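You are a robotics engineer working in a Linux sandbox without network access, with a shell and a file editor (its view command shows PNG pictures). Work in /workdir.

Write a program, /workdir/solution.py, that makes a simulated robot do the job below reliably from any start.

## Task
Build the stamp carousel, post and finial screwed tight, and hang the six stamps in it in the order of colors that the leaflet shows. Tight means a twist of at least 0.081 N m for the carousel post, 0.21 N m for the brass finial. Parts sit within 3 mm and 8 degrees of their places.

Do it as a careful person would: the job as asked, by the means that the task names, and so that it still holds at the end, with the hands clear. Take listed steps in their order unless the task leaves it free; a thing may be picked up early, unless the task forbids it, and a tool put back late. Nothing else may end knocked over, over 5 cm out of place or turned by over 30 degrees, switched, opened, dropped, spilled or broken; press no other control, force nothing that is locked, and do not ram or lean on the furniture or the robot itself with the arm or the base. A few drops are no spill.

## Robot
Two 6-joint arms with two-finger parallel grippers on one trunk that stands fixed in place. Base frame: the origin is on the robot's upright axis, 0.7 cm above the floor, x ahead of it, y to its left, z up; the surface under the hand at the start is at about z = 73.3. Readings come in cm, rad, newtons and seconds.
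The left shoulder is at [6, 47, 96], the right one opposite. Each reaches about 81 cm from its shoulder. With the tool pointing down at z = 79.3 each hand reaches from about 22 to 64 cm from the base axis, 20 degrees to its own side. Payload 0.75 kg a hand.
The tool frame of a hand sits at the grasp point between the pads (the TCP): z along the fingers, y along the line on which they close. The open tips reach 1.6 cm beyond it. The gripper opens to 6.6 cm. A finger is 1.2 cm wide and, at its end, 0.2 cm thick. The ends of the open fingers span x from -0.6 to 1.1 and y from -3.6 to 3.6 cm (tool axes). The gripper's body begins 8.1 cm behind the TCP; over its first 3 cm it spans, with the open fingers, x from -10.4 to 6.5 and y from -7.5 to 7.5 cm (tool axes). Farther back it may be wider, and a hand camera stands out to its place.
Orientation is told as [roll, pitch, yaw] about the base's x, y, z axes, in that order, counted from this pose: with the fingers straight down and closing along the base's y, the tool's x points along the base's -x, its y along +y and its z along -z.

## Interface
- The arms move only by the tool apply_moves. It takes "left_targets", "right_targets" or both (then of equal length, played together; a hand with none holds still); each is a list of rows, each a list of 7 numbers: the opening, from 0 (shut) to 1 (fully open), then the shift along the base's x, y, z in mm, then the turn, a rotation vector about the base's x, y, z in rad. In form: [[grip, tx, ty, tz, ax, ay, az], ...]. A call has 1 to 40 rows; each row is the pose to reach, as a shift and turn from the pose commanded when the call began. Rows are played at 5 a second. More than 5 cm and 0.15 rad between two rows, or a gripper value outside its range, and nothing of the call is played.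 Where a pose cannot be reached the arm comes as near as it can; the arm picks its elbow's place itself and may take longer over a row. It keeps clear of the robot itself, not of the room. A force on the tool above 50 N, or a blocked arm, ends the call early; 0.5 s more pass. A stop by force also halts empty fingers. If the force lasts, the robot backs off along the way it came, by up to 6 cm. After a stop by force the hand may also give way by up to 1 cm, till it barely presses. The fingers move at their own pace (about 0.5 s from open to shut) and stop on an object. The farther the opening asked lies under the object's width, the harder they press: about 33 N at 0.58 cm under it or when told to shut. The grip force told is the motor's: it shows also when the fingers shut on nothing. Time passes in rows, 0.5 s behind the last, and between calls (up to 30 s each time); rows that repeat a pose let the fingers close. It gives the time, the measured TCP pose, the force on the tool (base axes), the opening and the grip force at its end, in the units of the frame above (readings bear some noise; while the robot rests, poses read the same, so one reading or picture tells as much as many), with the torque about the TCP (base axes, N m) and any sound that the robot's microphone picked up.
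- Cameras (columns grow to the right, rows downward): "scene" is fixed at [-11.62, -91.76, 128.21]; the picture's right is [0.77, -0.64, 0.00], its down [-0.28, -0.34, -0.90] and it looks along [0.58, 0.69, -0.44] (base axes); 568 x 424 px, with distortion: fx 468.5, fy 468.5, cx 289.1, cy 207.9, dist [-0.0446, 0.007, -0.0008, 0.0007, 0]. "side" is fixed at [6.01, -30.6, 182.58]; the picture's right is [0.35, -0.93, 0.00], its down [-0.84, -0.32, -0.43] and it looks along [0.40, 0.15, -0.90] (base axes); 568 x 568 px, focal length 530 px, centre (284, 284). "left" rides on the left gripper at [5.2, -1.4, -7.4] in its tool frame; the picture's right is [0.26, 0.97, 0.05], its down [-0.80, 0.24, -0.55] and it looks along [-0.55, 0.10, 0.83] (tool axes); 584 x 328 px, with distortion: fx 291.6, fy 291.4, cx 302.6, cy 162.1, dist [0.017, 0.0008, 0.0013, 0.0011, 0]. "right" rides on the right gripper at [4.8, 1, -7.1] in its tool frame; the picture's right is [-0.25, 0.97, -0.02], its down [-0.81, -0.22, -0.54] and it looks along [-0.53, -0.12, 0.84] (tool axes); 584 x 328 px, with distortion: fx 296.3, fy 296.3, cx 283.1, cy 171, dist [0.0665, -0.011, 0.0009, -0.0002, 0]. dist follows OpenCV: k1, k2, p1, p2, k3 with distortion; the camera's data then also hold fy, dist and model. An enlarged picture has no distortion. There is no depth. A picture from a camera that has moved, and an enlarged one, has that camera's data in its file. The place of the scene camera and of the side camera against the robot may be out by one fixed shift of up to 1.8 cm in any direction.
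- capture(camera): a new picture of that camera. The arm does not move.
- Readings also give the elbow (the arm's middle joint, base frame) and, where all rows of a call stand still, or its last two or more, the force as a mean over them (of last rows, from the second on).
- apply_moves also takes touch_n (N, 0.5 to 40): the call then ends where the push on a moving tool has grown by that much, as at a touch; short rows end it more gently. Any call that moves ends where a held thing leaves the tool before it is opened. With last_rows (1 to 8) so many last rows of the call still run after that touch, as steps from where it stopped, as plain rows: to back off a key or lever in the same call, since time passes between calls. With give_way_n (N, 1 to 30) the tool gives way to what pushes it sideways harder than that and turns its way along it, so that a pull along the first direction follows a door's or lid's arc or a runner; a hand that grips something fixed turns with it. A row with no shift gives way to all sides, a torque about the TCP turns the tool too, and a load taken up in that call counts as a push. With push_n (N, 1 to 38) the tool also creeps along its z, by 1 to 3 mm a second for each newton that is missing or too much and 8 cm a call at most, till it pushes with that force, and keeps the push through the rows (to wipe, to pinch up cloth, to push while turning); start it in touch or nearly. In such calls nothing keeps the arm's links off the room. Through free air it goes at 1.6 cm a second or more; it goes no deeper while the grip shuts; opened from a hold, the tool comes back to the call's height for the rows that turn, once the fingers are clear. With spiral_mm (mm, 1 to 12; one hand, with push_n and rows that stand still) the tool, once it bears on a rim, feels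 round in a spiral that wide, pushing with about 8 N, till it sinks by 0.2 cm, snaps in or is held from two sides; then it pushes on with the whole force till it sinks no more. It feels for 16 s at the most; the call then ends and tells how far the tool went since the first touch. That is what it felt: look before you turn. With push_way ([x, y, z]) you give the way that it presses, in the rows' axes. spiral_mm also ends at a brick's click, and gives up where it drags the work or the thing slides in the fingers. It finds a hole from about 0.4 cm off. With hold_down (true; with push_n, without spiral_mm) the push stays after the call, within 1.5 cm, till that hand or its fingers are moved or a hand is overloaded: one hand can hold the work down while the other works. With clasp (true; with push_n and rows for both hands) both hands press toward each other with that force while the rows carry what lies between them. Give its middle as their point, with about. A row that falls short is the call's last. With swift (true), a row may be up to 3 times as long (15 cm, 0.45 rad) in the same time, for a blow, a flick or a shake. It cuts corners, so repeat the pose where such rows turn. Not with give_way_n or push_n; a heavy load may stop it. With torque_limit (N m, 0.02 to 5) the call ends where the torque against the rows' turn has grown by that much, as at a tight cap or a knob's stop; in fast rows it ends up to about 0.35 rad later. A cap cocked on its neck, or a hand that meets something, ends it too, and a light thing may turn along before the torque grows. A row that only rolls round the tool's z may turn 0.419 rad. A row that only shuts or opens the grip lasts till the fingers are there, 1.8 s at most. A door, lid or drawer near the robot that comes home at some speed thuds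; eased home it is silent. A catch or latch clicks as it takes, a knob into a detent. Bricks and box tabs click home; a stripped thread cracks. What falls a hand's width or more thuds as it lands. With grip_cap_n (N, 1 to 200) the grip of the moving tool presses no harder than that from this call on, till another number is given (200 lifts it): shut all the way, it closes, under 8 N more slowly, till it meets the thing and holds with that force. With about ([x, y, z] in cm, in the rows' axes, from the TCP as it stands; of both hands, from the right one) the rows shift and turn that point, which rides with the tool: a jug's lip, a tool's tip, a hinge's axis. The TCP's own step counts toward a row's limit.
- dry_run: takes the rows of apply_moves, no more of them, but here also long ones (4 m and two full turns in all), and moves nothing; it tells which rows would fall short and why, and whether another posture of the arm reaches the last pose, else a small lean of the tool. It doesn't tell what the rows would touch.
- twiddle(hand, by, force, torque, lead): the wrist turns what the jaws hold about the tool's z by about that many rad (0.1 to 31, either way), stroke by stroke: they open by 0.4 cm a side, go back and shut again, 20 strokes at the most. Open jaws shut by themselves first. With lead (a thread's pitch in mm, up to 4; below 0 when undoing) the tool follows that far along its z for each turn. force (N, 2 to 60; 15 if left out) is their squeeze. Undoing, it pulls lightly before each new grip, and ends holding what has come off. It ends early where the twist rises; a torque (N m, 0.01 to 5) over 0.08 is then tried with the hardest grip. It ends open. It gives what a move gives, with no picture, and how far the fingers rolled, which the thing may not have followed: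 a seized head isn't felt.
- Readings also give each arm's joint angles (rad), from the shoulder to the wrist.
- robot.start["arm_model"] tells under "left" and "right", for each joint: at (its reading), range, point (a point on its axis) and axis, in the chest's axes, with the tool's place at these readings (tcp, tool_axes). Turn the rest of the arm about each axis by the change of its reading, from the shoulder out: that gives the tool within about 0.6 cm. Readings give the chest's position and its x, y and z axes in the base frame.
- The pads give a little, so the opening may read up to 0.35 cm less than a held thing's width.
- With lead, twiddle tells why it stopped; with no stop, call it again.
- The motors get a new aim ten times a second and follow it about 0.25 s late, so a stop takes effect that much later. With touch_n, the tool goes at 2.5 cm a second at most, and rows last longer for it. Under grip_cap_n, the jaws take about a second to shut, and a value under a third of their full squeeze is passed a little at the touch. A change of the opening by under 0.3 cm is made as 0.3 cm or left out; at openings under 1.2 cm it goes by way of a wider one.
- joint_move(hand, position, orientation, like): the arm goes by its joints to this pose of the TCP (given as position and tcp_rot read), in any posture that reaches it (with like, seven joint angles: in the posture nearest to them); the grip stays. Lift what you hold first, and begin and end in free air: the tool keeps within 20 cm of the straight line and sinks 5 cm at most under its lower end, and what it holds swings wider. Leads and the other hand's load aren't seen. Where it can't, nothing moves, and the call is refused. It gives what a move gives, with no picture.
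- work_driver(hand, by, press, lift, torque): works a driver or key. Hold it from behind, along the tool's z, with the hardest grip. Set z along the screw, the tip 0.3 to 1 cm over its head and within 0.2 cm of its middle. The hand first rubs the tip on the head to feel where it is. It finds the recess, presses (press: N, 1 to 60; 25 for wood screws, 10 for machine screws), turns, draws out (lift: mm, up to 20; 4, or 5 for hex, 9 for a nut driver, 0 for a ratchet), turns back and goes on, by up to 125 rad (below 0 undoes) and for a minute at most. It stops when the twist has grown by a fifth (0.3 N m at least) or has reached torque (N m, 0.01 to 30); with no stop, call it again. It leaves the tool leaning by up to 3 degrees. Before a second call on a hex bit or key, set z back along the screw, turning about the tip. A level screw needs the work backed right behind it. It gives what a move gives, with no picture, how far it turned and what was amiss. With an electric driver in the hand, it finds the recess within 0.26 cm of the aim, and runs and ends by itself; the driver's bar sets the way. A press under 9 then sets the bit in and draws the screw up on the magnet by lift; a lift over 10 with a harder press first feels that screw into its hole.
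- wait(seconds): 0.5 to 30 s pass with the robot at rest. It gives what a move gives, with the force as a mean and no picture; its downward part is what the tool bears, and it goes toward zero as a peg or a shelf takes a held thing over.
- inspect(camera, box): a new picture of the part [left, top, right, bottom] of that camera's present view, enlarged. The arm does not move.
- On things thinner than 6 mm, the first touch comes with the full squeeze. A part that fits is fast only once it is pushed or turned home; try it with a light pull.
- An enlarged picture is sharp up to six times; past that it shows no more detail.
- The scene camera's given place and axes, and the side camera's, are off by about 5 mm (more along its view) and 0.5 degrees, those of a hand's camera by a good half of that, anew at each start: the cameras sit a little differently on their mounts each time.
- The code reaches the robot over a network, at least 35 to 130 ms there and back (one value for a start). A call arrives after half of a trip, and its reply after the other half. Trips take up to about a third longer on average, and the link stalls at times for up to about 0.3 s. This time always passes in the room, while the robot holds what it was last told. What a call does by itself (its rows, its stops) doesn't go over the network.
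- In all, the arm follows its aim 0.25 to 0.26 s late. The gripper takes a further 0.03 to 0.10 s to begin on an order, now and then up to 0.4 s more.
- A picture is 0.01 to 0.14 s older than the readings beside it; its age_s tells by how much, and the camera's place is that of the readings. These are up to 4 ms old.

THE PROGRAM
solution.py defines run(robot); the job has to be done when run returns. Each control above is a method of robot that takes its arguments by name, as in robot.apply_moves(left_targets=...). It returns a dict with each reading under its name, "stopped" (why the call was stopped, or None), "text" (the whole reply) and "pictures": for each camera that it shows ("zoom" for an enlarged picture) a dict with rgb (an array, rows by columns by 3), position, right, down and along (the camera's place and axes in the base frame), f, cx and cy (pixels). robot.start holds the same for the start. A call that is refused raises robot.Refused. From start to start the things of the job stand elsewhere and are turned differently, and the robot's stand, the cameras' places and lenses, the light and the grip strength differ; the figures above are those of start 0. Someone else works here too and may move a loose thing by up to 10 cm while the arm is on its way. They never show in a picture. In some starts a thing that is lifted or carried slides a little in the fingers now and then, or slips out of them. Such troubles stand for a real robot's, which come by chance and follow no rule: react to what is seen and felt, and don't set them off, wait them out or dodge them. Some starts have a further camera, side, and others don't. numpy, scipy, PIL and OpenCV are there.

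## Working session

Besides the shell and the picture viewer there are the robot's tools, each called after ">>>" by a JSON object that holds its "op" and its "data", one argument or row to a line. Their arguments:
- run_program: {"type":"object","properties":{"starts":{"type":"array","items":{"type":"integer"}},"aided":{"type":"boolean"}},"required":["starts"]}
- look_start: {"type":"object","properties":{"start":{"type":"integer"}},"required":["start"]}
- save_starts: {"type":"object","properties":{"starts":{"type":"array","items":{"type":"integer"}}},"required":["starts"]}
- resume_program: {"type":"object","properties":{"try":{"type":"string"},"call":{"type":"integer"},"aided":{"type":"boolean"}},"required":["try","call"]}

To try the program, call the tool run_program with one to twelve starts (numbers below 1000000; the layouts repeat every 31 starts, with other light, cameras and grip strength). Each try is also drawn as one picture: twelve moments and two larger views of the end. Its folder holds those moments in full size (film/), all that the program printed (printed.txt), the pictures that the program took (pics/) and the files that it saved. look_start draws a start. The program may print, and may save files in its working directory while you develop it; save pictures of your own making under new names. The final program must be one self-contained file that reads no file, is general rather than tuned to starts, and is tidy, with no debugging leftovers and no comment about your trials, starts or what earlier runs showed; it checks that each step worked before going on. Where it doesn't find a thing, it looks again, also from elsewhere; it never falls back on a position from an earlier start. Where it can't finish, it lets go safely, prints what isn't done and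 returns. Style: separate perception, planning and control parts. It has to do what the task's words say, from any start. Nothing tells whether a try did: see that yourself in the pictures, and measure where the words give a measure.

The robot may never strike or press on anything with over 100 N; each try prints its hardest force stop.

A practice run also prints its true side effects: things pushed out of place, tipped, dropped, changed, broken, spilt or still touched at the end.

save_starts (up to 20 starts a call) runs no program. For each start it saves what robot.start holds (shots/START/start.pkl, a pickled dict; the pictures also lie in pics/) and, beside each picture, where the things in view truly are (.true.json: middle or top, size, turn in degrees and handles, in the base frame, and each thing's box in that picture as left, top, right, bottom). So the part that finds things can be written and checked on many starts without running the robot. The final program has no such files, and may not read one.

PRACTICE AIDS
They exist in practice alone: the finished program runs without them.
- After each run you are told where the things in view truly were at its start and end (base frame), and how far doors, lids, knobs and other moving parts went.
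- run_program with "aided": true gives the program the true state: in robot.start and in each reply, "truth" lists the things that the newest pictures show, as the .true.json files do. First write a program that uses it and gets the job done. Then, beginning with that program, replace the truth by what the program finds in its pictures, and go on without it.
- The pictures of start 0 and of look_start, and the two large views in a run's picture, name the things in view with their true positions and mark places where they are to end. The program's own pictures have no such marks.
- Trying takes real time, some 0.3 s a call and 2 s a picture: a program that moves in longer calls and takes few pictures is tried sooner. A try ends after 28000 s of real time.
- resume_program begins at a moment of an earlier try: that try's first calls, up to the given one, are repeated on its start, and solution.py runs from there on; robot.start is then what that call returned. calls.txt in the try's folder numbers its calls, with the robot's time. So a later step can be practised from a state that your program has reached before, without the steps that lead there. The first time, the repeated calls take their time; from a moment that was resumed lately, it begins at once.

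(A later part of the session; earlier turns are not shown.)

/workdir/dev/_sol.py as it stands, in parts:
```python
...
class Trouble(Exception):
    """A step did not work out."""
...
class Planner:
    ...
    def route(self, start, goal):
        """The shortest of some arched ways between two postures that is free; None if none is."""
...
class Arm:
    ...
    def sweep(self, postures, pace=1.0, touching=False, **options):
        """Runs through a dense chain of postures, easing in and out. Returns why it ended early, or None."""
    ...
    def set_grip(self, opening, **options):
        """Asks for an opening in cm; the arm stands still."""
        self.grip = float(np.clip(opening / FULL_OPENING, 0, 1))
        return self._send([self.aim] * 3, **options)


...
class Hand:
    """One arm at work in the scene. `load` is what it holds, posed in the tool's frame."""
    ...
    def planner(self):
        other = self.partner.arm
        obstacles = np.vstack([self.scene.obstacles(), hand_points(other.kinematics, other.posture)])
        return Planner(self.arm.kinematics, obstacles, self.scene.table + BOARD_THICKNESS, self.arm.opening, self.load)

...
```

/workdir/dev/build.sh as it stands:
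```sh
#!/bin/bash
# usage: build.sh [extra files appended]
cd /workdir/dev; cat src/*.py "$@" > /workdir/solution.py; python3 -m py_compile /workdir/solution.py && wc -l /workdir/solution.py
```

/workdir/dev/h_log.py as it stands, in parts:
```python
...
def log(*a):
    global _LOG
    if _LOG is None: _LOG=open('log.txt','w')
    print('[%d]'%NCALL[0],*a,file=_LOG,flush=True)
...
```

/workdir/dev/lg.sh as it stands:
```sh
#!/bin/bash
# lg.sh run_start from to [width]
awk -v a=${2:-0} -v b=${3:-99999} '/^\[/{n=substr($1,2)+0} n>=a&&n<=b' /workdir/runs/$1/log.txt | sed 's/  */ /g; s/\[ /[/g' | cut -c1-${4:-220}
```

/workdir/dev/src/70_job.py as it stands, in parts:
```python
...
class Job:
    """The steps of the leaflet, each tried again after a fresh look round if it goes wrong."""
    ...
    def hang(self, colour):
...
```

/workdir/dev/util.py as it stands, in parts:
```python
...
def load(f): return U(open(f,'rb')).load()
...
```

```bash
cd /workdir/dev && ./lg.sh 054_start84 438 456 210; echo; ./lg.sh 054_start88 312 332 260; echo; ./lg.sh 054_start89 775 806 200
```

```text
[438] fit q0.65 s0.9 post p[31.51 -5.22 75.48] lean[0. -0.] yaw-100 s0.970 d [-0.2 0.3 0.2] vsT [4 2 -2] Tyaw 134 tilt 0
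[439] STEP put the disc on cpu 28
[439] HOP disc right tilt 0 cost 0.5 [31.51 -5.24 85.64] True
[441] go right [0.43 0.48 1.73 0. 0.92 -0.02] [0.6 0.1 0.9]
[443] fit q0.90 s0.7 disc p[45.08 -29.17 73.7 ] lean[-0.26 -0.18] yaw11 s0.970 d [0.2 -0.4 1.4] vsT [3 0 -2] Tyaw 71 tilt 0
[444] move err [1.3 -1. 0.6] right p[45.52 -29.13 79.02] lean[0.58 0.19] F[3.2 1.9 5.3] M[-0.09 0.3 -0.06] w4.03 g0
[445] move err [0.9 -0.5 0.8] right p[45.49 -29.07 76.05] lean[0.34 0.41] F[3.4 1. 4.4] M[-0.18 0.25 0.02] w4.03 g0
[447] fit q0.85 s1.3 disc p[45.1 -29.15 73.74] lean[-0.25 -0.18] yaw11 s0.970 d [0.2 0.2 0.3] vsT [3 0 -2] Tyaw 71 tilt 0
[447] settle True 0 [0.7 -0.7 0.4]
[448] shut -0.12 right p[45.51 -29.08 76.02] lean[0.49 0.36] F[7. 2.2 7.2] M[0.02 0.46 -0.02] w2.40 g33
[449] move err [-1.7 -1.5 -3.4] right p[45.34 -29.23 80.68] lean[-0.15 0.37] F[-2.2 -0.2 -10.8] M[0.1 -0.35 0.02] w2.40 g33
[451] fit q0.82 s0.5 disc p[44.9 -29.45 78.35] lean[0.5 -0.15] yaw11 s0.970 d [-0.2 -0.2 -0.1] vsT [3 0 -3] Tyaw 71 tilt 0
[451] in hand [0.46 -0.01 1.03] [-0.4 0.1 -57.3] w 2.4
[452] reply apply_moves {} {'stopped': 'stopped in row 5 (right hand): the held thing left the tool; the commanded pose is now the measured one'}
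[452] TROUBLE the right arm stopped: stopped in row 5 (right hand): the held thing left the tool; the commanded pose is now the measured one
[455] go right [-0.09 -0.39 2.03 -0. 1.4 0. ] [0.8 -0.8 -1. ]
[456] go left [-0.21 -0.27 1.96 -0. 1.76 -0. ] [1.7 -2.5 -2.5]

[312] fit q0.60 s0.9 post p[33.61 -7.28 75.89] lean[-0. 0.] yaw-77 s0.969 d [-0.4 -1.4 0. ] vsT [-5 -5 1] Tyaw -104 tilt 0
[313] STEP put the disc on cpu 27
[313] HOP disc right tilt 11 cost 0.7 [33.57 -7.19 86.04] True
[315] go right [-0.24 0.66 1.4 0.01 0.88 -0.04] [-0.2 0. 0.7]
[317] fit q0.82 s0.6 disc p[58.98 -59.98 74.02] lean[-0.03 0.17] yaw33 s0.969 d [0.1 -0.4 1.2] vsT [-9 -5 0] Tyaw -146 tilt 0
[318] move err [-0.4 0.3 1.1] right p[58.54 -59.85 79.47] lean[10.96 -2.31] F[-14.7 4.6 4.3] M[0.15 0.26 -0.01] w4.03 g0
[319] move err [-0.9 0.2 0.8] right p[59.06 -59.99 76.49] lean[10.98 -2.24] F[-16.6 3.9 5.2] M[0.12 0.34 0.02] w4.03 g0
[321] fit q0.73 s1.1 disc p[59.03 -59.99 74.04] lean[-0.03 0.17] yaw33 s0.969 d [0.5 -0.1 0.1] vsT [-9 -5 0] Tyaw -146 tilt 0
[321] fit q0.41 s1.2 disc p[59.02 -59.99 74.02] lean[-0.03 0.17] yaw11 s0.969 d [-0.1 0.1 -0.2] vsT [-9 -5 0] Tyaw -146 tilt 0
[321] fit q0.41 s1.2 disc p[59.03 -60.01 74. ] lean[-0.03 0.17] yaw22 s0.969 d [0.1 -0.1 -0.3] vsT [-9 -5 0] Tyaw -146 tilt 0
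[321] fit q0.46 s1.2 disc p[59.03 -60. 74.01] lean[-0.02 0.18] yaw42 s0.969 d [0. -0. -0.3] vsT [-9 -5 0] Tyaw -146 tilt 0
[321] fit q0.38 s1.2 disc p[59.02 -60. 74.02] lean[-0.03 0.17] yaw57 s0.969 d [-0. -0. -0.2] vsT [-9 -5 0] Tyaw -146 tilt 0
[323] settle True 2 [0.3 0.4 0.6]
[324] shut -0.11 right p[59.23 -59.96 76.49] lean[11.14 -2.21] F[-8.7 3.1 2.7] M[-0.08 0.06 0.04] w2.41 g33
[325] move err [1.1 -1.6 -2.8] right p[59.34 -60.12 81.21] lean[11.13 -2.49] F[6. -2. -9.9] M[0.02 -0.35 -0.08] w2.41 g32
[327] fit q0.89 s0.5 disc p[59.1 -60.08 78.74] lean[0.39 -0.33] yaw33 s0.969 d [-0.2 -0. -0.4] vsT [-9 -6 0] Tyaw -146 tilt 0
[327] in hand [0.45 -0.01 1.17] [-11.8 -0.5 -56.1] w 2.41
[328] reply apply_moves {} {'stopped': 'stopped in row 19 (right hand): the held thing left the tool; the commanded pose is now the measured one', 'heard': 'thud'}
[328] TROUBLE the right arm stopped: stopped in row 19 (right hand): the held thing left the tool; the commanded pose is now the measured one
[331] go right [-0.09 -0.39 2.03 -0. 1.4 0. ] [0.5 -0.4 0.2]
[332] go left [-0.21 -0.27 1.96 0. 1.76 0. ] [2.1 -1.2 -2.7]

[775] fit q0.59 s0.5 green p[37.18 28.26 79.45] lean[-0.36 -1.14] yaw109 s0.949 d [-0.9 -0.4 -0.3] vsT [6 1 2] Tyaw 109 tilt 1
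[775] fit q0.62 s0.5 green p[37.21 28.28 79.45] lean[-0.65 -1.27] yaw107 s0.949 d [-0.7 -0.3 -0.4] vsT [6 1 2] Tyaw 109 tilt 1
[775] fit q0.56 s0.5 green p[37.18 28.26 79.45] lean[-0.46 -1.16] yaw109 s0.949 d [-0.9 -0.4 3.1] vsT [6 1 2] Tyaw 109 tilt 1
[775] fit q0.55 s0.5 green p[37.19 28.27 79.44] lean[-0.78 -1.36] yaw109 s0.949 d [-1. -0.5 6.6] vsT [5 1 2] Tyaw 109 tilt 1
[775] in hand [0.44 0.03 0.98] [-41.3 0.4 -39.7] w 2.25
[777] go left [1.28 0.28 1.91 -1.09 0.63 1.62] [0.2 -2.3 1.2]
[779] fit q0.61 s0.5 green p[30.27 3.33 85.79] lean[1.35 -0.83] yaw-118 s0.949 d [1.2 -0.8 -0.6] vsT [5 1 4] Tyaw -117 tilt 1
[779] in hand [0.35 -0.01 1.17] [-42.4 0.1 -38.5] w 2.25
[779] fit q0.78 s0.6 disc p[34.73 -5.93 86.54] lean[-0. 0.] yaw93 s0.949 d [-1. 2.5 1.1] vsT [2 3 5] Tyaw -147 tilt 0
[779] fit q0.46 s0.6 disc p[34.74 -5.89 86.56] lean[-0. 0.] yaw74 s0.949 d [0.1 0.3 0.2] vsT [2 3 5] Tyaw -147 tilt 0
[779] fit q0.46 s0.6 disc p[34.73 -5.87 86.57] lean[-0. 0.] yaw80 s0.949 d [0.1 0.6 0.3] vsT [2 3 5] Tyaw -147 tilt 0
[779] fit q0.78 s0.6 disc p[34.72 -5.92 86.55] lean[-0. 0.] yaw93 s0.949 d [-0. 0.1 0. ] vsT [2 3 5] Tyaw -147 tilt 0
[779] fit q0.46 s0.6 disc p[34.73 -5.89 86.57] lean[-0. 0.] yaw110 s0.949 d [-0. 0.4 0.2] vsT [2 3 5] Tyaw -147 tilt 0
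[780] go left [1.15 0.8 0.99 -0.73 0.78 1.06] [-0.3 2.4 1. ]
[781] move err [-0.4 -0.9 3.3] left p[40.97 -9.23 90.04] lean[38.16 -19.01] F[1.6 -4.2 5. ] M[0.33 0.18 0.3 ] w2.25 g33
[783] fit q0.55 s0.2 green p[41.56 -9.56 83.85] lean[0.18 0.39] yaw-117 s0.949 d [0.4 -0.1 -0.2] vsT [5 1 5] Tyaw -117 tilt 3
[783] fit q0.50 s0.2 green p[41.51 -9.54 83.82] lean[1.32 0.04] yaw-117 s0.949 d [0.5 -0.1 -0.5] vsT [5 1 5] Tyaw -117 tilt 3
[783] fit q0.48 s0.2 green p[41.56 -9.55 83.82] lean[0.86 0.1 ] yaw-117 s0.949 d [0.8 -0.2 3. ] vsT [5 1 5] Tyaw -117 tilt 3
[783] fit q0.18 s0.1 green p[41.46 -9.53 83.29] lean[-1.57 0.33] yaw-118 s0.949 d [-1.5 0.2 1.2] vsT [3 1 0] Tyaw -117 tilt 3
[783] in hand [0.33 0.01 1.22] [-42.6 0.4 -38.3] w 2.25
[783] fit q0.76 s0.6 disc p[34.73 -5.92 86.54] lean[-0. 0.] yaw93 s0.949 d [0. 0. -0.] vsT [2 3 5] Tyaw -147 tilt 0
[783] fit q0.46 s0.6 disc p[34.75 -5.91 86.56] lean[-0. 0.] yaw77 s0.949 d [0.2 0.1 0.2] vsT [3 3 5] Tyaw -147 tilt 0
[783] fit q0.51 s0.6 disc p[34.75 -5.92 86.55] lean[-0. 0.] yaw82 s0.949 d [0.2 0.1 0.1] vsT [3 3 5] Tyaw -147 tilt 0
[783] fit q0.56 s0.6 disc p[34.75 -5.92 86.56] lean[-0. 0.] yaw104 s0.949 d [0.2 0.1 0.1] vsT [2 3 5] Tyaw -147 tilt 0
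[783] fit q0.50 s0.6 disc p[34.74 -5.88 86.57] lean[-0. 0.] yaw116 s0.949 d [0.1 0.4 0.3] vsT [2 3 5] Tyaw -147 tilt 0
[790] settle True 7 [-0. -1. 0.2]
[791] move err [2. 1.9 -1.8] left p[38.67 -7.67 89.55] lean[38.09 -18.76] F[10.6 -22.9 -4.9] M[0.29 0.1 0.35] w2.25 g32
[793] fit q0.00 s0.0 green p[39.28 -7.95 83.36] lean[-0.1 -0.32] yaw-117 s0.949 d [0. 0. 0.] vsT [5 0 4] Tyaw -117 tilt 3
[793] fit q0.00 s0.0 green p[39.28 -7.95 83.36] lean[-0.1 -0.32] yaw-117 s0.949 d [0. 0. 0.] vsT [5 0 4] Tyaw -117 tilt 3
[793] fit q0.00 s0.0 green p[39.28 -7.95 83.01] lean[-0.1 -0.32] yaw-117 s0.949 d [0. 0. 0.] vsT [5 0 1] Tyaw -117 tilt 3
[793] fit q0.00 s0.0 green p[39.28 -7.95 82.66] lean[-0.1 -0.32] yaw-117 s0.949 d [0. 0. 0.] vsT [5 0 -3] Tyaw -117 tilt 3
[793] TROUBLE the green stamp is not seen in the fingers
[794] move err [1.2 1.1 -1.9] left p[38.59 -7.75 89.53] lean[38.33 -19.02] F[9.1 -19.9 -3.3] M[0.32 0.1 0.31] w2.25 g33
[795] move err [0.3 -0.5 -0.7] left p[40.99 -9.19 89.66] lean[38.47 -18.85] F[-11.2 22. 0.4] M[-0.31 -0.14 -0.29] w2.25 g33
[796] move err [0.5 0.7 -4.9] left p[41.9 -9.52 92.04] lean[37.97 -18.8 ] F[-6.7 11.6 -4.9] M[-0.28 -0.2 -0.26] w2.25 g33
[798] move err [0.8 0.5 -3.6] left p[41.98 -9.48 93.2 ] lean[37.99 -18.59] F[-0.4 -0.9 -8.9] M[-0.3 -0.18 -0.25] w2.25 g33
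[799] move err [0.2 1.1 -4.4] left p[41.92 -9.42 95.62] lean[37.63 -18.7 ] F[-1.1 0.1 -9.6] M[-0.29 -0.23 -0.18] w2.25 g33
[800] go left [0.13 0.55 1.72 1.03 1.04 -2.07] [0.1 0.8 1.5]
[802] fit q0.62 s0.5 green p[49.57 26. 79.96] lean[-0.07 0.88] yaw180 s0.949 d [-0.3 1.6 0.5] vsT [6 1 2] Tyaw 179 tilt 3
[802] in hand [0.41 -0.02 1.05] [-42.2 0.4 -38.8] w 2.25
[803] move err [-0.8 0.3 0.5] left p[49.53 26.33 82.37] lean[0.72 -42.14] F[-1.6 2.1 5.4] M[-0.16 0.22 -0.34] w2.25 g33
[804] settle True 1 [-1.1 0.2 -0.8]
[805] move err [-0.5 -0.7 -1. ] left p[49.5 26.24 81.03] lean[0.33 -42.19] F[-8.6 2. 4.3] M[-0.02 0.02 -0.01] w2.25 g33
[806] move err [-1.5 -1. 2.6] left p[49.46 26.19 80.78] lean[0.28 -42.32] F[-7.3 2. 9.1] M[0.02 0.27 -0.34] w2.25 g33
```

```bash
cd /workdir/dev && ls h*.py && cat > h_drop.py <<'E'

_go1=Hand.go;DROPPED=set()
def _godrop(h,q):
    if h.load and h.load.name in ('post','finial') and h.load.name not in DROPPED:
        DROPPED.add(h.load.name);way=h.planner().route(h.arm.posture,q);n=max(2,int(len(way)*0.35))
        h.arm.sweep(way[:n],0.7);h.arm.grip=0.7;h.arm.sweep(way[n:n+8],1.0);h.arm.set_grip(0.0);log('DROPPED',h.load.name)
        raise Trouble('test drop')
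    return _go1(h,q)
Hand.go=_godrop
_hang=Job.hang
Job.hang=lambda s,c:s.steps.__delitem__(slice(1,None))
Job.hang.__name__='hang'
def verdict(job): return ''
E
./build.sh h_log.py h2.py h_drop.py
```

```text
h2.py
h_back.py
h_drop.py
h_dry.py
h_foot.py
h_log.py
h_mess.py
h_one.py
h_wrist.py
h_yaw.py
2724 /workdir/solution.py
```

>>> {"op": "run_program", "data": {
  "starts": [90,91,92,93,94,95],
  "aided": true
}}

```text
start 90: the program ran to its end; ended at 1261 s after 766 calls; force stops 0; side effects: sc post on the floor; picture: runs/055_start90/film.png
truly, at the start (base frame, cm): carousel foot middle [42.6, -6.9, 75.3], turned -163.0 degrees; stamp holder disc middle [46.2, -29.6, 75.1], turned -121.0 degrees; red office stamp middle [41.6, 41.2, 74.9], turned -172.0 degrees; yellow office stamp middle [40.1, 10.0, 77.2], turned -25.0 degrees; green office stamp middle [45.2, 31.6, 77.8], turned -42.0 degrees; blue office stamp middle [30.3, 28.4, 77.8], turned -2.0 degrees; white office stamp middle [58.0, 13.8, 77.2], turned 60.0 degrees; black office stamp middle [42.7, 14.9, 77.8], turned -168.0 degrees; carousel post middle [28.9, -33.1, 81.1], turned 22.0 degrees; brass finial middle [47.8, -46.8, 75.3], turned 125.0 degrees; stamp board middle [39.9, 24.7, 73.9], turned -96.0 degrees; carousel board middle [42.0, -37.6, 74.4], turned -69.0 degrees; carousel leaflet middle [71.8, -6.7, 86.9], turned -89.0 degrees
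truly, at the end (base frame, cm): carousel foot middle [33.7, -6.3, 75.3], turned -161.0 degrees; stamp holder disc middle [59.1, -56.2, 74.5], turned -89.0 degrees; red office stamp middle [41.6, 41.2, 74.9], turned -172.0 degrees; yellow office stamp middle [40.1, 10.0, 77.2], turned -25.0 degrees; green office stamp middle [45.2, 31.6, 77.8], turned -42.0 degrees; blue office stamp middle [30.3, 28.4, 77.8], turned -2.0 degrees; white office stamp middle [58.0, 13.8, 77.2], turned 60.0 degrees; black office stamp middle [42.7, 14.9, 77.8], turned -168.0 degrees; carousel post middle [0.0, -26.4, 0.6], turned -73.0 degrees; brass finial middle [49.7, -46.2, 75.3], turned 124.0 degrees; carousel board middle [43.7, -37.1, 74.4], turned -69.0 degrees; stamp board middle [39.9, 24.7, 73.9], turned -96.0 degrees
Trouble test drop
Trouble the right arm stopped: something is in its way
Trouble the post is not where it was seen
Trouble there is no way to take the post to its place
Trouble the fingers missed the post
Trouble the fingers missed the post
Trouble there is no way to take the post to its place
left: ['screw the post tight', 'put the disc on', 'screw the finial tight', 'hang the green stamp', 'hang the yellow stamp', 'hang the red stamp', 'hang the black stamp', 'hang the white stamp', 'hang the blue stamp', 'try post and finial for tightness', 'look the stamps over']

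start 91: the program ran to its end; ended at 1093 s after 772 calls; force stops 0; side effects: none; picture: runs/055_start91/film.png
truly, at the start (base frame, cm): carousel foot middle [40.2, -6.2, 75.5], turned 174.0 degrees; stamp holder disc middle [45.7, -31.8, 75.2], turned -127.0 degrees; white office stamp middle [32.9, 30.0, 77.8], turned -52.0 degrees; yellow office stamp middle [27.8, 20.4, 77.8], turned -147.0 degrees; green office stamp middle [29.2, 6.4, 77.2], turned -72.0 degrees; blue office stamp middle [26.8, 30.7, 77.8], turned -68.0 degrees; red office stamp middle [40.0, 10.0, 77.8], turned 6.0 degrees; black office stamp middle [19.5, 18.6, 77.2], turned -145.0 degrees; carousel post middle [37.3, -38.4, 80.5], turned -105.0 degrees; brass finial middle [32.1, -54.3, 75.5], turned 109.0 degrees; stamp board middle [36.5, 20.9, 74.3], turned -88.0 degrees; carousel leaflet middle [63.5, -7.2, 87.3], turned -86.0 degrees
truly, at the end (base frame, cm): carousel foot middle [26.3, -9.2, 75.5], turned 154.0 degrees; stamp holder disc middle [26.3, -9.2, 86.7], turned -114.0 degrees; white office stamp middle [32.9, 30.0, 77.8], turned -52.0 degrees; yellow office stamp middle [27.8, 20.4, 77.8], turned -147.0 degrees; green office stamp middle [29.2, 6.4, 77.2], turned -72.0 degrees; blue office stamp middle [26.8, 30.7, 77.8], turned -68.0 degrees; red office stamp middle [40.0, 10.0, 77.8], turned 6.0 degrees; black office stamp middle [19.5, 18.6, 77.2], turned -145.0 degrees; carousel post middle [26.3, -9.2, 82.2], turned -66.0 degrees; brass finial middle [26.3, -9.2, 88.3], turned 68.0 degrees; carousel board middle [42.3, -47.0, 74.7], turned -87.0 degrees; stamp board middle [36.5, 20.9, 74.3], turned -88.0 degrees
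Trouble test drop
Trouble test drop
left: []

start 92: the program ran to its end; ended at 1111 s after 773 calls; force stops 0; side effects: none; picture: runs/055_start92/film.png
truly, at the start (base frame, cm): carousel foot middle [52.2, 1.2, 75.7], turned 111.0 degrees; stamp holder disc middle [49.7, -36.7, 75.6], turned 24.0 degrees; white office stamp middle [36.4, 15.0, 77.5], turned -12.0 degrees; yellow office stamp middle [46.3, 12.9, 75.4], turned 16.0 degrees; green office stamp middle [37.5, 27.2, 77.5], turned -93.0 degrees; blue office stamp middle [67.7, 25.8, 77.5], turned -52.0 degrees; red office stamp middle [51.6, 27.0, 78.0], turned -5.0 degrees; black office stamp middle [56.3, 41.1, 77.5], turned 152.0 degrees; carousel post middle [39.8, -20.8, 80.9], turned 94.0 degrees; brass finial middle [44.8, -22.3, 75.7], turned 128.0 degrees; stamp board middle [53.6, 27.2, 74.5], turned -100.0 degrees; carousel board middle [47.8, -29.9, 74.9], turned -87.0 degrees
truly, at the end (base frame, cm): carousel foot middle [39.0, -7.4, 75.7], turned 111.0 degrees; stamp holder disc middle [39.0, -7.4, 87.4], turned 50.0 degrees; white office stamp middle [36.4, 15.0, 77.5], turned -12.0 degrees; yellow office stamp middle [46.3, 12.9, 75.4], turned 16.0 degrees; green office stamp middle [37.5, 27.2, 77.5], turned -93.0 degrees; blue office stamp middle [67.7, 25.8, 77.5], turned -52.0 degrees; red office stamp middle [51.6, 27.0, 78.0], turned -5.0 degrees; black office stamp middle [56.3, 41.1, 77.5], turned 152.0 degrees; carousel post middle [39.0, -7.4, 82.7], turned 157.0 degrees; brass finial middle [39.0, -7.4, 89.1], turned 3.0 degrees; carousel board middle [47.8, -29.9, 74.9], turned -87.0 degrees; stamp board middle [53.6, 27.2, 74.5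], turned -100.0 degrees
Trouble test drop
Trouble test drop
left: []

start 93: the program ran to its end; ended at 1081 s after 730 calls; force stops 0; side effects: none; picture: runs/055_start93/film.png
truly, at the start (base frame, cm): carousel foot middle [41.5, -10.5, 74.8], turned -56.0 degrees; stamp holder disc middle [53.7, -54.1, 74.7], turned -151.0 degrees; red office stamp middle [44.7, -0.3, 74.4], turned 148.0 degrees; yellow office stamp middle [52.3, 17.4, 74.4], turned 93.0 degrees; green office stamp middle [54.3, 22.9, 76.6], turned -153.0 degrees; blue office stamp middle [53.2, 29.7, 76.6], turned 101.0 degrees; white office stamp middle [41.7, 15.1, 77.2], turned 178.0 degrees; black office stamp middle [31.6, 7.0, 77.2], turned 109.0 degrees; carousel post middle [37.3, -43.5, 80.2], turned -133.0 degrees; brass finial middle [28.4, -44.3, 74.2], turned 45.0 degrees; stamp board middle [36.3, 14.6, 73.6], turned -79.0 degrees; carousel leaflet middle [65.5, -14.5, 86.5], turned -87.0 degrees; carousel board middle [46.8, -51.5, 74.0], turned -94.0 degrees
truly, at the end (base frame, cm): carousel foot middle [29.8, -8.9, 74.8], turned -60.0 degrees; stamp holder disc middle [29.9, -8.9, 86.9], turned -96.0 degrees; red office stamp middle [44.7, -0.3, 74.4], turned 148.0 degrees; yellow office stamp middle [52.3, 17.4, 74.4], turned 93.0 degrees; green office stamp middle [54.3, 22.9, 76.6], turned -153.0 degrees; blue office stamp middle [53.2, 29.7, 76.6], turned 101.0 degrees; white office stamp middle [41.7, 15.1, 77.2], turned 178.0 degrees; black office stamp middle [31.6, 7.0, 77.2], turned 109.0 degrees; carousel post middle [29.8, -8.9, 82.1], turned -135.0 degrees; brass finial middle [29.8, -8.9, 88.7], turned 27.0 degrees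; carousel board middle [46.8, -51.5, 74.0], turned -94.0 degrees
Trouble test drop
Trouble test drop
left: []

start 94: the program ran to its end; ended at 1228 s after 811 calls; force stops 0; side effects: none; picture: runs/055_start94/film.png
truly, at the start (base frame, cm): carousel foot middle [45.9, -0.9, 75.8], turned 128.0 degrees; stamp holder disc middle [62.9, -37.3, 75.7], turned 1.0 degrees; red office stamp middle [50.8, 31.6, 78.3], turned -109.0 degrees; yellow office stamp middle [42.1, 30.3, 78.3], turned 105.0 degrees; green office stamp middle [29.2, 38.0, 77.7], turned 162.0 degrees; blue office stamp middle [45.8, 37.7, 78.3], turned -136.0 degrees; white office stamp middle [32.3, 20.9, 77.7], turned -140.0 degrees; black office stamp middle [51.4, 18.7, 77.7], turned -131.0 degrees; carousel post middle [41.4, -24.6, 81.4], turned 139.0 degrees; brass finial middle [38.1, -25.3, 75.8], turned 16.0 degrees; stamp board middle [48.1, 31.7, 74.5], turned -84.0 degrees; carousel board middle [51.6, -32.7, 75.0], turned -86.0 degrees; carousel leaflet middle [73.9, 6.6, 87.5], turned -84.0 degrees
truly, at the end (base frame, cm): carousel foot middle [36.8, -5.4, 75.8], turned 122.0 degrees; stamp holder disc middle [36.7, -5.4, 88.4], turned 23.0 degrees; red office stamp middle [50.8, 31.6, 78.3], turned -109.0 degrees; yellow office stamp middle [42.1, 30.3, 78.3], turned 105.0 degrees; green office stamp middle [29.2, 38.0, 77.7], turned 162.0 degrees; blue office stamp middle [45.8, 37.7, 78.3], turned -136.0 degrees; white office stamp middle [32.3, 20.9, 77.7], turned -140.0 degrees; black office stamp middle [51.4, 18.7, 77.7], turned -131.0 degrees; carousel post middle [36.8, -5.4, 83.3], turned -38.0 degrees; brass finial middle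 [36.8, -5.4, 90.2], turned -87.0 degrees; stamp board middle [48.1, 31.7, 74.5], turned -84.0 degrees; carousel board middle [51.5, -32.7, 75.0], turned -86.0 degrees
Trouble test drop
Trouble test drop
left: []

start 95: the program ran to its end; ended at 1190 s after 861 calls; force stops 0; side effects: none; picture: runs/055_start95/film.png
truly, at the start (base frame, cm): carousel foot middle [45.2, -9.0, 75.2], turned -59.0 degrees; stamp holder disc middle [54.8, -46.7, 75.1], turned 25.0 degrees; red office stamp middle [59.3, 23.5, 77.6], turned -28.0 degrees; yellow office stamp middle [35.1, 15.7, 74.9], turned -101.0 degrees; green office stamp middle [54.4, 24.8, 77.6], turned 67.0 degrees; blue office stamp middle [55.8, 11.0, 77.6], turned -28.0 degrees; white office stamp middle [52.4, 34.8, 77.0], turned 143.0 degrees; black office stamp middle [33.0, 13.5, 77.0], turned 13.0 degrees; carousel post middle [36.5, -37.3, 80.4], turned 108.0 degrees; brass finial middle [58.8, -34.8, 74.7], turned -19.0 degrees; stamp board middle [50.1, 18.0, 74.0], turned -88.0 degrees
truly, at the end (base frame, cm): carousel foot middle [37.8, -6.6, 75.2], turned -77.0 degrees; stamp holder disc middle [37.8, -6.6, 86.9], turned 24.0 degrees; red office stamp middle [59.3, 23.5, 77.6], turned -28.0 degrees; yellow office stamp middle [35.1, 15.7, 74.9], turned -101.0 degrees; green office stamp middle [54.4, 24.8, 77.6], turned 67.0 degrees; blue office stamp middle [55.8, 11.0, 77.6], turned -28.0 degrees; white office stamp middle [52.4, 34.8, 77.0], turned 143.0 degrees; black office stamp middle [33.0, 13.5, 77.0], turned 13.0 degrees; carousel post middle [37.8, -6.6, 82.2], turned 66.0 degrees; brass finial middle [37.8, -6.6, 88.6], turned 175.0 degrees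; carousel board middle [42.6, -44.1, 74.5], turned -83.0 degrees
Trouble test drop
Trouble test drop
left: []
```

```bash
cd /workdir/dev && ./lg.sh 055_start90 170 99999 175 | grep -v "accept\|^ \(red\|yel\|gre\|blu\|whi\|bla\|lea\|foot\)\| go \|fit.*disc" | awk '!/fit/ || !seen[$1]++' | head -120; for s in 91 92 93 94 95; do echo == $s; grep -A40 DROPPED ../runs/055_start$s/log.txt | grep "^ *\(post\|finial\) " | sed 's/  */ /g' | sed -n '1p;$p' | cut -c1-130; done
```

```text
[170] STEP screw the post tight cpu 21
[170] HOP post right tilt 0 cost 0.5 [33.88 -6.81 77.53] True
[174] fit q0.72 s1.0 post p[28.56 -33.58 74.43] lean[0. 0.] yaw-0 s1.063 d [-0.3 -0.4 -0.1] vsT [-3 -5 1] Tyaw 22 tilt 0
[175] move err [0.9 -1.2 1.4] right p[28.65 -33.7 88.21] lean[0.25 0.11] F[2.4 0.2 7.6] M[-0.2 0.39 0.02] w3.37 g0
[176] move err [1.1 0.4 2. ] right p[28.67 -33.54 85.27] lean[0.21 0.05] F[2.9 0.6 7.9] M[-0.16 0.36 -0.04] w3.37 g0
[178] fit q0.75 s2.0 post p[28.48 -33.6 74.5 ] lean[0. 0.] yaw-0 s1.063 d [-0.8 -0.2 0.6] vsT [-4 -5 2] Tyaw 22 tilt 0
[181] settle True 3 [0.2 0. -0.9]
[182] shut -0.09 right p[28.53 -33.6 85.06] lean[-0.37 -0.11] F[-5.7 -3.9 0.5] M[0.13 -0.04 -0.05] w1.82 g32
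[183] move err [-1.5 -0.4 -1.6] right p[28.39 -33.64 89.89] lean[-0.63 -0.44] F[0.3 1.5 -12.7] M[0.14 -0.39 0.05] w1.82 g32
[185] fit q0.78 s0.9 post p[28.44 -33.7 79.46] lean[-0.18 -0.44] yaw-1 s1.063 d [0.8 -0.6 1.1] vsT [-5 -5 3] Tyaw 22 tilt 1
[185] in hand [-0. -0.1 2.69] [1.1 -0.4 -57.3] w 1.82
[187] reply apply_moves {} {'heard': 'thud'}
[188] DROPPED post
[188] TROUBLE test drop
[260] SURVEY missing ['post'] table 74.1 s 1.0631580292432052 
 disc p[45.97 -30.18 74.67] lean[-0.85 -0.22] yaw58 s1.063 vsT [-2 -6 4] Tyaw -121 tilt 0 
 finial p[47.22 -47.49 74.68] lean[0. 0.] yaw0 s1.063 vsT [-6 -7 4] Tyaw 125 tilt 0
[328] SURVEY missing [] table 74.1 s 1.0631580292432052 
 disc p[45.96 -30.17 74.69] lean[-0.84 -0.19] yaw58 s1.063 vsT [-3 -6 4] Tyaw -121 tilt 0 
 finial p[47.23 -47.48 74.72] lean[0. 0.] yaw0 s1.063 vsT [-6 -7 5] Tyaw 125 tilt 0 
 post p[53.85 -35.71 74.41] lean[-17.04 54.7 ] yaw-163 s1.063 vsT [518 -28 738] Tyaw -73 tilt 90
[328] HOP post right tilt 67 cost 7.2 [38.8 -43.8 74.75] False
[332] fit q0.55 s0.2 post p[54. -35.98 74.46] lean[-19.57 53.85] yaw-160 s1.063 d [-1.5 -3.7 0.5] vsT [517 -32 739] Tyaw -73 tilt 90
[333] move err [-0.5 1.3 3.2] right p[50.87 -27.31 78.74] lean[7.46 -20.64] F[3.5 3.9 5.5] M[-0.19 0.3 -0.18] w3.37 g0
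[334] TROUBLE the right arm stopped: something is in its way
[337] move err [-2.4 -1.1 -3.3] right p[50.79 -27.16 79.44] lean[7.99 -20.71] F[-1.7 -1.7 -9. ] M[0.13 -0.27 0.19] w3.37 g0
[338] move err [-1. -1.1 -2.6] right p[50.27 -26.18 81.95] lean[7.8 -20.76] F[-1.2 -1.5 -8.8] M[0.24 -0.32 0.18] w3.37 g0
[408] SURVEY missing [] table 74.1 s 1.0631580292432052 
 disc p[46.12 -30.31 74.72] lean[-0.77 -0.08] yaw59 s1.063 vsT [-3 -6 5] Tyaw -121 tilt 0 
 finial p[47.27 -47.51 74.68] lean[0. 0.] yaw0 s1.063 vsT [-5 -7 4] Tyaw 125 tilt 0 
 post p[48.36 -37.21 74.19] lean[-23.83 52.1 ] yaw-155 s1.063 vsT [455 -46 735] Tyaw -73 tilt 90
[408] HOP disc right tilt 0 cost 2.4 [58. -57. 74.15] False
[413] move err [-0.6 0.1 1. ] right p[46.15 -30.65 80.31] lean[0.8 -0.08] F[4.4 2.8 5.6] M[-0.15 0.36 -0.04] w4.27 g0
[414] move err [0.4 -1.7 -0.3] right p[46.28 -30.82 77.19] lean[0.41 0.03] F[-2.1 -0.5 5.2] M[-0.22 0.32 0.05] w4.27 g0
[418] settle True 2 [-0.1 -0.2 -0.2]
[419] shut -0.08 right p[46.2 -30.58 77.14] lean[0.23 0.55] F[4.4 1.2 3.3] M[-0.2 -0.02 0.06] w2.68 g32
[420] move err [-0.9 -1.1 -2.6] right p[46.1 -30.69 81.88] lean[-0.16 0.53] F[-1.5 -0.3 -10.2] M[0.22 -0.33 -0.12] w2.68 g33
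[422] in hand [0.37 -0.04 0.98] [0.7 -0.1 -57.3] w 2.68
[425] in hand [0.37 -0.01 0.98] [0.7 -0.1 -57.3] w 2.68
[426] move err [1.3 -1.7 -0. ] right p[58.47 -57.34 77.9 ] lean[-0.48 0.13] F[6.2 -0.5 5.4] M[0.11 0.4 -0.03] w2.68 g32
[428] settle True 2 [-0.7 0. 0.4]
[429] move err [-1.5 0.7 -0.4] right p[58.15 -57.1 76.73] lean[-0.94 0.36] F[-21. 4.4 4.7] M[-0.01 0.39 0.04] w2.68 g32
[430] move err [2.9 0. 5. ] right p[58.62 -57.17 76.6 ] lean[-0.09 0.25] F[-6.2 1.5 8.9] M[0.23 0.56 -0.05] w2.68 g32
[431] bear 0 moved [0.4 -0.1 0.4] right p[58.66 -57.18 76.64] lean[0.11 0.14] F[12.7 -1.8 -2.7] M[0.33 0.53 -0.02] w2.68 g32
[433] move err [-1.2 1.2 -2.8] right p[58.6 -57.15 79.36] lean[-0.33 -0.07] F[-3.6 0.6 -9.2] M[0.01 -0.37 -0.02] w4.28 g0
[434] move err [-0.5 0.2 -2.4] right p[58.57 -57.13 82.11] lean[-0.33 -0.08] F[-3.2 0.4 -8.5] M[0.04 -0.39 0. ] w4.28 g0
[434] HOP post right tilt 56 cost 5.2 [38.8 -39. 74.75] False
[438] fit q0.01 s0.8 post p[48.35 -37.08 74.12] lean[-23.42 52.29] yaw-156 s1.063 d [0.3 1.5 0.5] vsT [456 -45 736] Tyaw -73 tilt 90
[438] TROUBLE the post is not where it was seen
[510] SURVEY missing [] table 74.2 s 1.0631580292432052 
 disc p[58.36 -56.88 74.2 ] lean[-0.86 0.18] yaw90 s1.063 vsT [-8 -7 5] Tyaw -89 tilt 0 
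 finial p[47.22 -47.46 74.69] lean[0. 0.] yaw0 s1.063 vsT [-6 -7 5] Tyaw 125 tilt 0 
 post p[79.93 -57.16 75.55] lean[3.16 57.15] yaw177 s1.063 vsT [803 -240 747] Tyaw -73 tilt 90
[510] TROUBLE there is no way to take the post to its place
[580] SURVEY missing [] table 74.2 s 1.0631580292432052 
 disc p[58.37 -56.88 74.15] lean[-0.69 0.07] yaw90 s1.063 vsT [-7 -7 5] Tyaw -89 tilt 0 
 finial p[47.23 -47.47 74.67] lean[0. 0.] yaw0 s1.063 vsT [-6 -7 4] Tyaw 125 tilt 0 
 post p[56.05 -36.11 75.13] lean[-19.73 53.79] yaw-160 s1.063 vsT [537 -33 745] Tyaw -73 tilt 90
[580] HOP post right tilt 56 cost 5.4 [40. -31.8 74.77] False
[584] fit q0.27 s0.7 post p[56.15 -36.03 75.13] lean[-19.9 53.73] yaw-160 s1.063 d [0.8 0.8 0. ] vsT [538 -32 745] Tyaw -73 tilt 90
[585] move err [0.9 -1.2 2. ] right p[52.56 -26.28 78.44] lean[11.4 -30.02] F[3.9 4.6 4. ] M[-0.16 0.26 -0.26] w3.38 g0
[586] move err [-1.3 3.2 5.1] right p[52.94 -27.41 76.27] lean[11.68 -30.05] F[-7.5 -1. 11.8] M[-0.32 0.42 -0.35] w3.42 g1
[588] fit q0.29 s1.4 post p[56.17 -36.02 75.15] lean[-19.77 53.78] yaw-160 s1.063 d [0.3 0.1 0.5] vsT [538 -32 745] Tyaw -73 tilt 90
[596] settle False 8 [1.3 0.6 4.1]
[597] TROUBLE the fingers missed the post
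[601] move err [-0.9 -1.2 -1.7] right p[52.64 -26.76 78.55] lean[10.84 -29.66] F[-1.8 -2.6 -8.9] M[0.26 -0.23 0.16] w1.49 g0
[602] move err [-2. -1.9 -2.8] right p[51.88 -25.4 80.77] lean[10.96 -29.68] F[-2.4 -1.5 -8.6] M[0.21 -0.28 0.23] w1.49 g0
[672] SURVEY missing [] table 74.2 s 1.0631580292432052 
 disc p[58.35 -56.85 74.21] lean[-0.74 0.48] yaw30 s1.063 vsT [-8 -6 6] Tyaw -89 tilt 0 
 finial p[48.03 -47.68 74.67] lean[0. 0.] yaw0 s1.063 vsT [-5 -7 4] Tyaw 125 tilt 0 
 post p[56.56 -35.93 75.19] lean[-19.18 53.99] yaw-160 s1.063 vsT [543 -31 745] Tyaw -73 tilt 90
[672] HOP post right tilt 90 cost 6.3 [38.8 -45. 74.77] False
[676] fit q0.31 s0.6 post p[56.71 -35.88 75.18] lean[-19.75 53.78] yaw-160 s1.063 d [0.9 0.2 -0.1] vsT [544 -31 745] Tyaw -73 tilt 90
[677] move err [0.2 -0.4 -1.4] right p[52.11 -28.97 79.09] lean[0.24 -0.19] F[19.6 9.1 -7. ] M[-0.23 0.32 0.02] w3.38 g0
[678] move err [-0.1 -0.4 1.5] right p[52.11 -29. 76.38] lean[0.38 -0.07] F[-0.5 0.6 6. ] M[-0.07 0.42 -0.08] w3.40 g1
[680] fit q0.43 s1.1 post p[54.87 -36.56 74.92] lean[-19.64 53.83] yaw-160 s1.063 d [-0.5 0.5 -2.4] vsT [525 -38 743] Tyaw -73 tilt 90
[688] settle False 8 [1.8 0.2 3.6]
[689] TROUBLE the fingers missed the post
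[693] move err [-0.8 -0.6 -1.4] right p[52.08 -28.7 79.22] lean[1.05 0.72] F[-0.5 0.6 -8.5] M[0.18 -0.33 -0.04] w1.49 g0
[694] move err [-1. -1.1 -0.9] right p[51.93 -28.84 82.13] lean[0.74 0.87] F[-2.5 -0.9 -8.8] M[0.05 -0.41 0.01] w1.49 g0
[764] SURVEY missing [] table 74.2 s 1.0631580292432052 
 disc p[58.34 -56.89 74.2 ] lean[-0.76 0.16] yaw30 s1.063 vsT [-8 -7 6] Tyaw -89 tilt 0 
 finial p[49.12 -46.84 74.76] lean[0. 0.] yaw0 s1.063 vsT [-6 -6 5] Tyaw 124 tilt 0 
 post p[79.82 -56.8 75.62] lean[2.39 57.22] yaw178 s1.063 vsT [801 -236 748] Tyaw -73 tilt 90
[764] TROUBLE there is no way to take the post to its place
[766] END ['screw the post tight', 'put the disc on', 'screw the finial tight', 'hang the green stamp', 'hang the yellow stamp', 'hang the red stamp', 'hang the black stamp', 
== 91
 post p[26.5 -8.11 76.01] lean[-0. 0.] yaw-116 s0.918 vsT [ 0 1 -3] Tyaw -43 tilt 0 
 post p[26.5 -8.11 76.01] lean[-0. 0.] yaw-116 s0.918 vsT [ 0 1 -3] Tyaw -43 tilt 0 
== 92
 post p[38.89 -6.9 76.69] lean[ 0. -0.] yaw-126 s0.958 vsT [-1 0 1] Tyaw 166 tilt 0 
 post p[38.89 -6.9 76.69] lean[ 0. -0.] yaw-126 s0.958 vsT [-1 0 1] Tyaw 166 tilt 0 
== 93
 post p[29.89 -9.06 75.41] lean[ 0. -0.] yaw-102 s0.994 vsT [-3 -2 -3] Tyaw -126 tilt 0 
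 post p[29.89 -9.06 75.41] lean[ 0. -0.] yaw-102 s0.994 vsT [-3 -2 -3] Tyaw -126 tilt 0 
== 94
 post p[36.79 -5.25 76.53] lean[ 0. -0.] yaw-111 s1.028 vsT [ 0 3 -2] Tyaw -33 tilt 0 
 post p[36.79 -5.25 76.53] lean[ 0. -0.] yaw-111 s1.028 vsT [ 0 3 -2] Tyaw -33 tilt 0 
== 95
 post p[37.79 -6.42 76.15] lean[ 0. -0.] yaw-97 s0.957 vsT [ 0 -2 1] Tyaw 73 tilt 0 
 post p[37.79 -6.42 76.15] lean[ 0. -0.] yaw-97 s0.957 vsT [ 0 -2 1] Tyaw 73 tilt 0 
```

View /workdir/runs/055_start90/film.png

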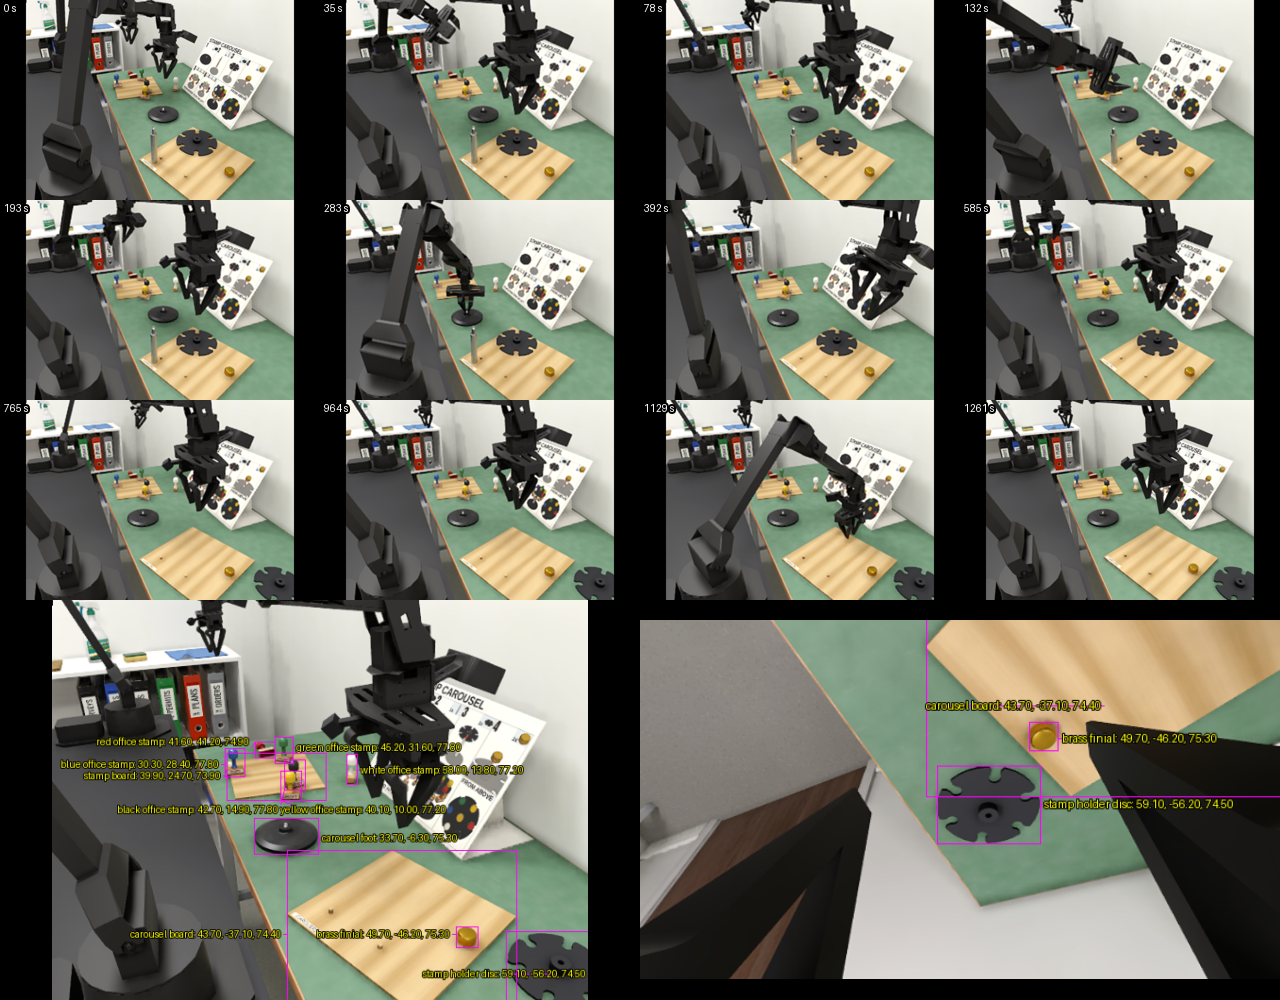

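```bash
cd /workdir/dev && for s in 90 91 92 93 94 95; do echo == $s; grep "DROPPED\|^ *\(post\|finial\) \|HOP \(post\|finial\)\|accept [0-9] post" ../runs/055_start$s/log.txt | sed -n '/DROPPED/,$p' | sed 's/  */ /g' | cut -c1-120 | head -16; done
```

```text
== 90
[188] DROPPED post
[260] accept 0 post [0.37 0.14 0.03]
[260] accept 0 post [0.37 0.14 0.03]
 finial p[ 47.22 -47.49 74.68] lean[0. 0.] yaw0 s1.063 vsT [-6 -7 4] Tyaw 125 tilt 0
[328] accept 0 post [0.39 0.38 0.37 0.33 0.09 0.04]
[328] accept 1 post [0.39 0.38 0.37 0.33 0.09 0.04]
 finial p[ 47.23 -47.48 74.72] lean[0. 0.] yaw0 s1.063 vsT [-6 -7 5] Tyaw 125 tilt 0 
 post p[ 53.85 -35.71 74.41] lean[-17.04 54.7 ] yaw-163 s1.063 vsT [518 -28 738] Tyaw -73 tilt 90
[328] HOP post right tilt 67 cost 7.2 [ 38.8 -43.8 74.75] False
[408] accept 0 post [0.41 0.41 0.34 0.3 ]
[408] accept 1 post [0.41 0.41 0.34 0.3 ]
 finial p[ 47.27 -47.51 74.68] lean[0. 0.] yaw0 s1.063 vsT [-5 -7 4] Tyaw 125 tilt 0 
 post p[ 48.36 -37.21 74.19] lean[-23.83 52.1 ] yaw-155 s1.063 vsT [455 -46 735] Tyaw -73 tilt 90
[434] HOP post right tilt 56 cost 5.2 [ 38.8 -39. 74.75] False
[510] accept 0 post [0.35 0.11 0.03]
[510] accept 1 post [0.35 0.11 0.03]
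== 91
[186] DROPPED post
[258] accept 1 post [0.6 0.32 0.04]
[258] accept 0 post [0.6 0.32 0.04]
 post p[ 37.2 -27.98 73.9 ] lean[0. 0.] yaw0 s0.918 vsT [ 0 1 -1] Tyaw -43 tilt 0 
 finial p[ 31.96 -54.2 74.51] lean[0. 0.] yaw0 s0.918 vsT [-1 1 -1] Tyaw 109 tilt 0 
[258] HOP post right tilt 0 cost 0.4 [26.43 -8.03 76.97] True
[454] HOP finial right tilt 0 cost 0.8 [26.75 -7.82 88.15] True
[469] DROPPED finial
 post p[26.5 -8.11 76.01] lean[-0. 0.] yaw-116 s0.918 vsT [ 0 1 -3] Tyaw -43 tilt 0 
 finial p[ 39.55 -40.42 74.49] lean[0. 0.] yaw0 s0.918 vsT [-1 2 -1] Tyaw -180 tilt 0 
[541] HOP finial right tilt 0 cost 0.6 [26.5 -8.11 88. ] True
== 92
[191] DROPPED post
[264] accept 1 post [0.58 0.08]
[264] accept 0 post [0.58 0.08]
 post p[ 40.06 -16.12 74.37] lean[0. 0.] yaw0 s0.958 vsT [0 0 1] Tyaw 140 tilt 0 
 finial p[ 44.7 -22.25 75.06] lean[0. 0.] yaw0 s0.958 vsT [-1 0 3] Tyaw 128 tilt 0
[264] HOP post right tilt 0 cost 0.5 [38.78 -6.42 77.48] True
[473] HOP finial right tilt 0 cost 0.7 [38.9 -6.96 89.06] True
[489] DROPPED finial
 post p[38.89 -6.9 76.69] lean[ 0. -0.] yaw-126 s0.958 vsT [-1 0 1] Tyaw 166 tilt 0 
 finial p[ 44.36 -20.39 75.1 ] lean[0. 0.] yaw0 s0.958 vsT [-1 0 4] Tyaw 149 tilt 0
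[561] HOP finial right tilt 0 cost 0.7 [38.89 -6.9 89. ] True
== 93
[184] DROPPED post
[256] accept 1 post [0.48 0.21 0.07]
[256] accept 0 post [0.48 0.21 0.07]
 post p[ 39.11 -32.28 73.2 ] lean[0. 0.] yaw0 s0.994 vsT [-3 -2 0] Tyaw -65 tilt 0 
 finial p[ 28.01 -44.41 73.2 ] lean[0. 0.] yaw0 s0.994 vsT [-4 -1 0] Tyaw 45 tilt 0
[256] HOP post right tilt 0 cost 0.4 [30.02 -8.97 76.37] True
[419] HOP finial right tilt 0 cost 1.3 [29.92 -9.02 88.39] True
[437] DROPPED finial
 post p[29.89 -9.06 75.41] lean[ 0. -0.] yaw-102 s0.994 vsT [-3 -2 -3] Tyaw -126 tilt 0 
 finial p[ 35.34 -33.21 73.22] lean[0. 0.] yaw0 s0.994 vsT [-4 -1 0] Tyaw 116 tilt 0
[509] HOP finial right tilt 0 cost 0.7 [29.89 -9.06 88.26] True
== 94
[251] DROPPED post
[324] accept 1 post [0.46 0.06]
[324] accept 0 post [0.46 0.06]
 post p[ 41.07 -17.57 74.16] lean[0. 0.] yaw0 s1.028 vsT [ 1 3 -1] Tyaw -167 tilt 0 
 finial p[ 38.23 -25. 74.76] lean[0. 0.] yaw0 s1.028 vsT [1 3 0] Tyaw 16 tilt 0 
[324] HOP post right tilt 0 cost 0.5 [36.69 -5.14 77.39] True
[569] HOP finial right tilt 0 cost 0.7 [36.72 -5.3 89.84] True
[584] DROPPED finial
 post p[36.79 -5.25 76.53] lean[ 0. -0.] yaw-111 s1.028 vsT [ 0 3 -2] Tyaw -33 tilt 0 
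 finial p[ 38.89 -20.95 74.68] lean[0. 0.] yaw0 s1.028 vsT [ 2 2 -1] Tyaw 47 tilt 0 
[656] HOP finial right tilt 0 cost 0.7 [36.79 -5.25 89.77] True
== 95
[182] DROPPED post
[254] accept 1 post [0.59 0.05]
[254] accept 0 post [0.59 0.05]
 post p[ 40.28 -27.65 73.94] lean[0. 0.] yaw0 s0.957 vsT [-1 -3 2] Tyaw 169 tilt 0 
 finial p[ 58.56 -35.31 73.97] lean[0. 0.] yaw0 s0.957 vsT [-2 -5 2] Tyaw -19 tilt 0
[254] HOP post right tilt 0 cost 0.5 [37.96 -6.93 77.05] True
[545] HOP finial right tilt 0 cost 0.9 [37.72 -6.45 88.56] True
[560] DROPPED finial
 post p[37.79 -6.42 76.15] lean[ 0. -0.] yaw-97 s0.957 vsT [ 0 -2 1] Tyaw 73 tilt 0 
 finial p[ 59.79 -27.11 75.92] lean[ 0. -0.] yaw0 s0.957 vsT [-1 -5 3] Tyaw 119 tilt 180
[632] HOP finial right tilt 135 cost 10.4 [ 41.2 -41.69 75.96] False
[657] HOP finial right tilt 45 cost 6.3 [ 41.2 -39. 74.64] False
[681] HOP finial right tilt 0 cost 0.7 [37.79 -6.42 88.51] True
```

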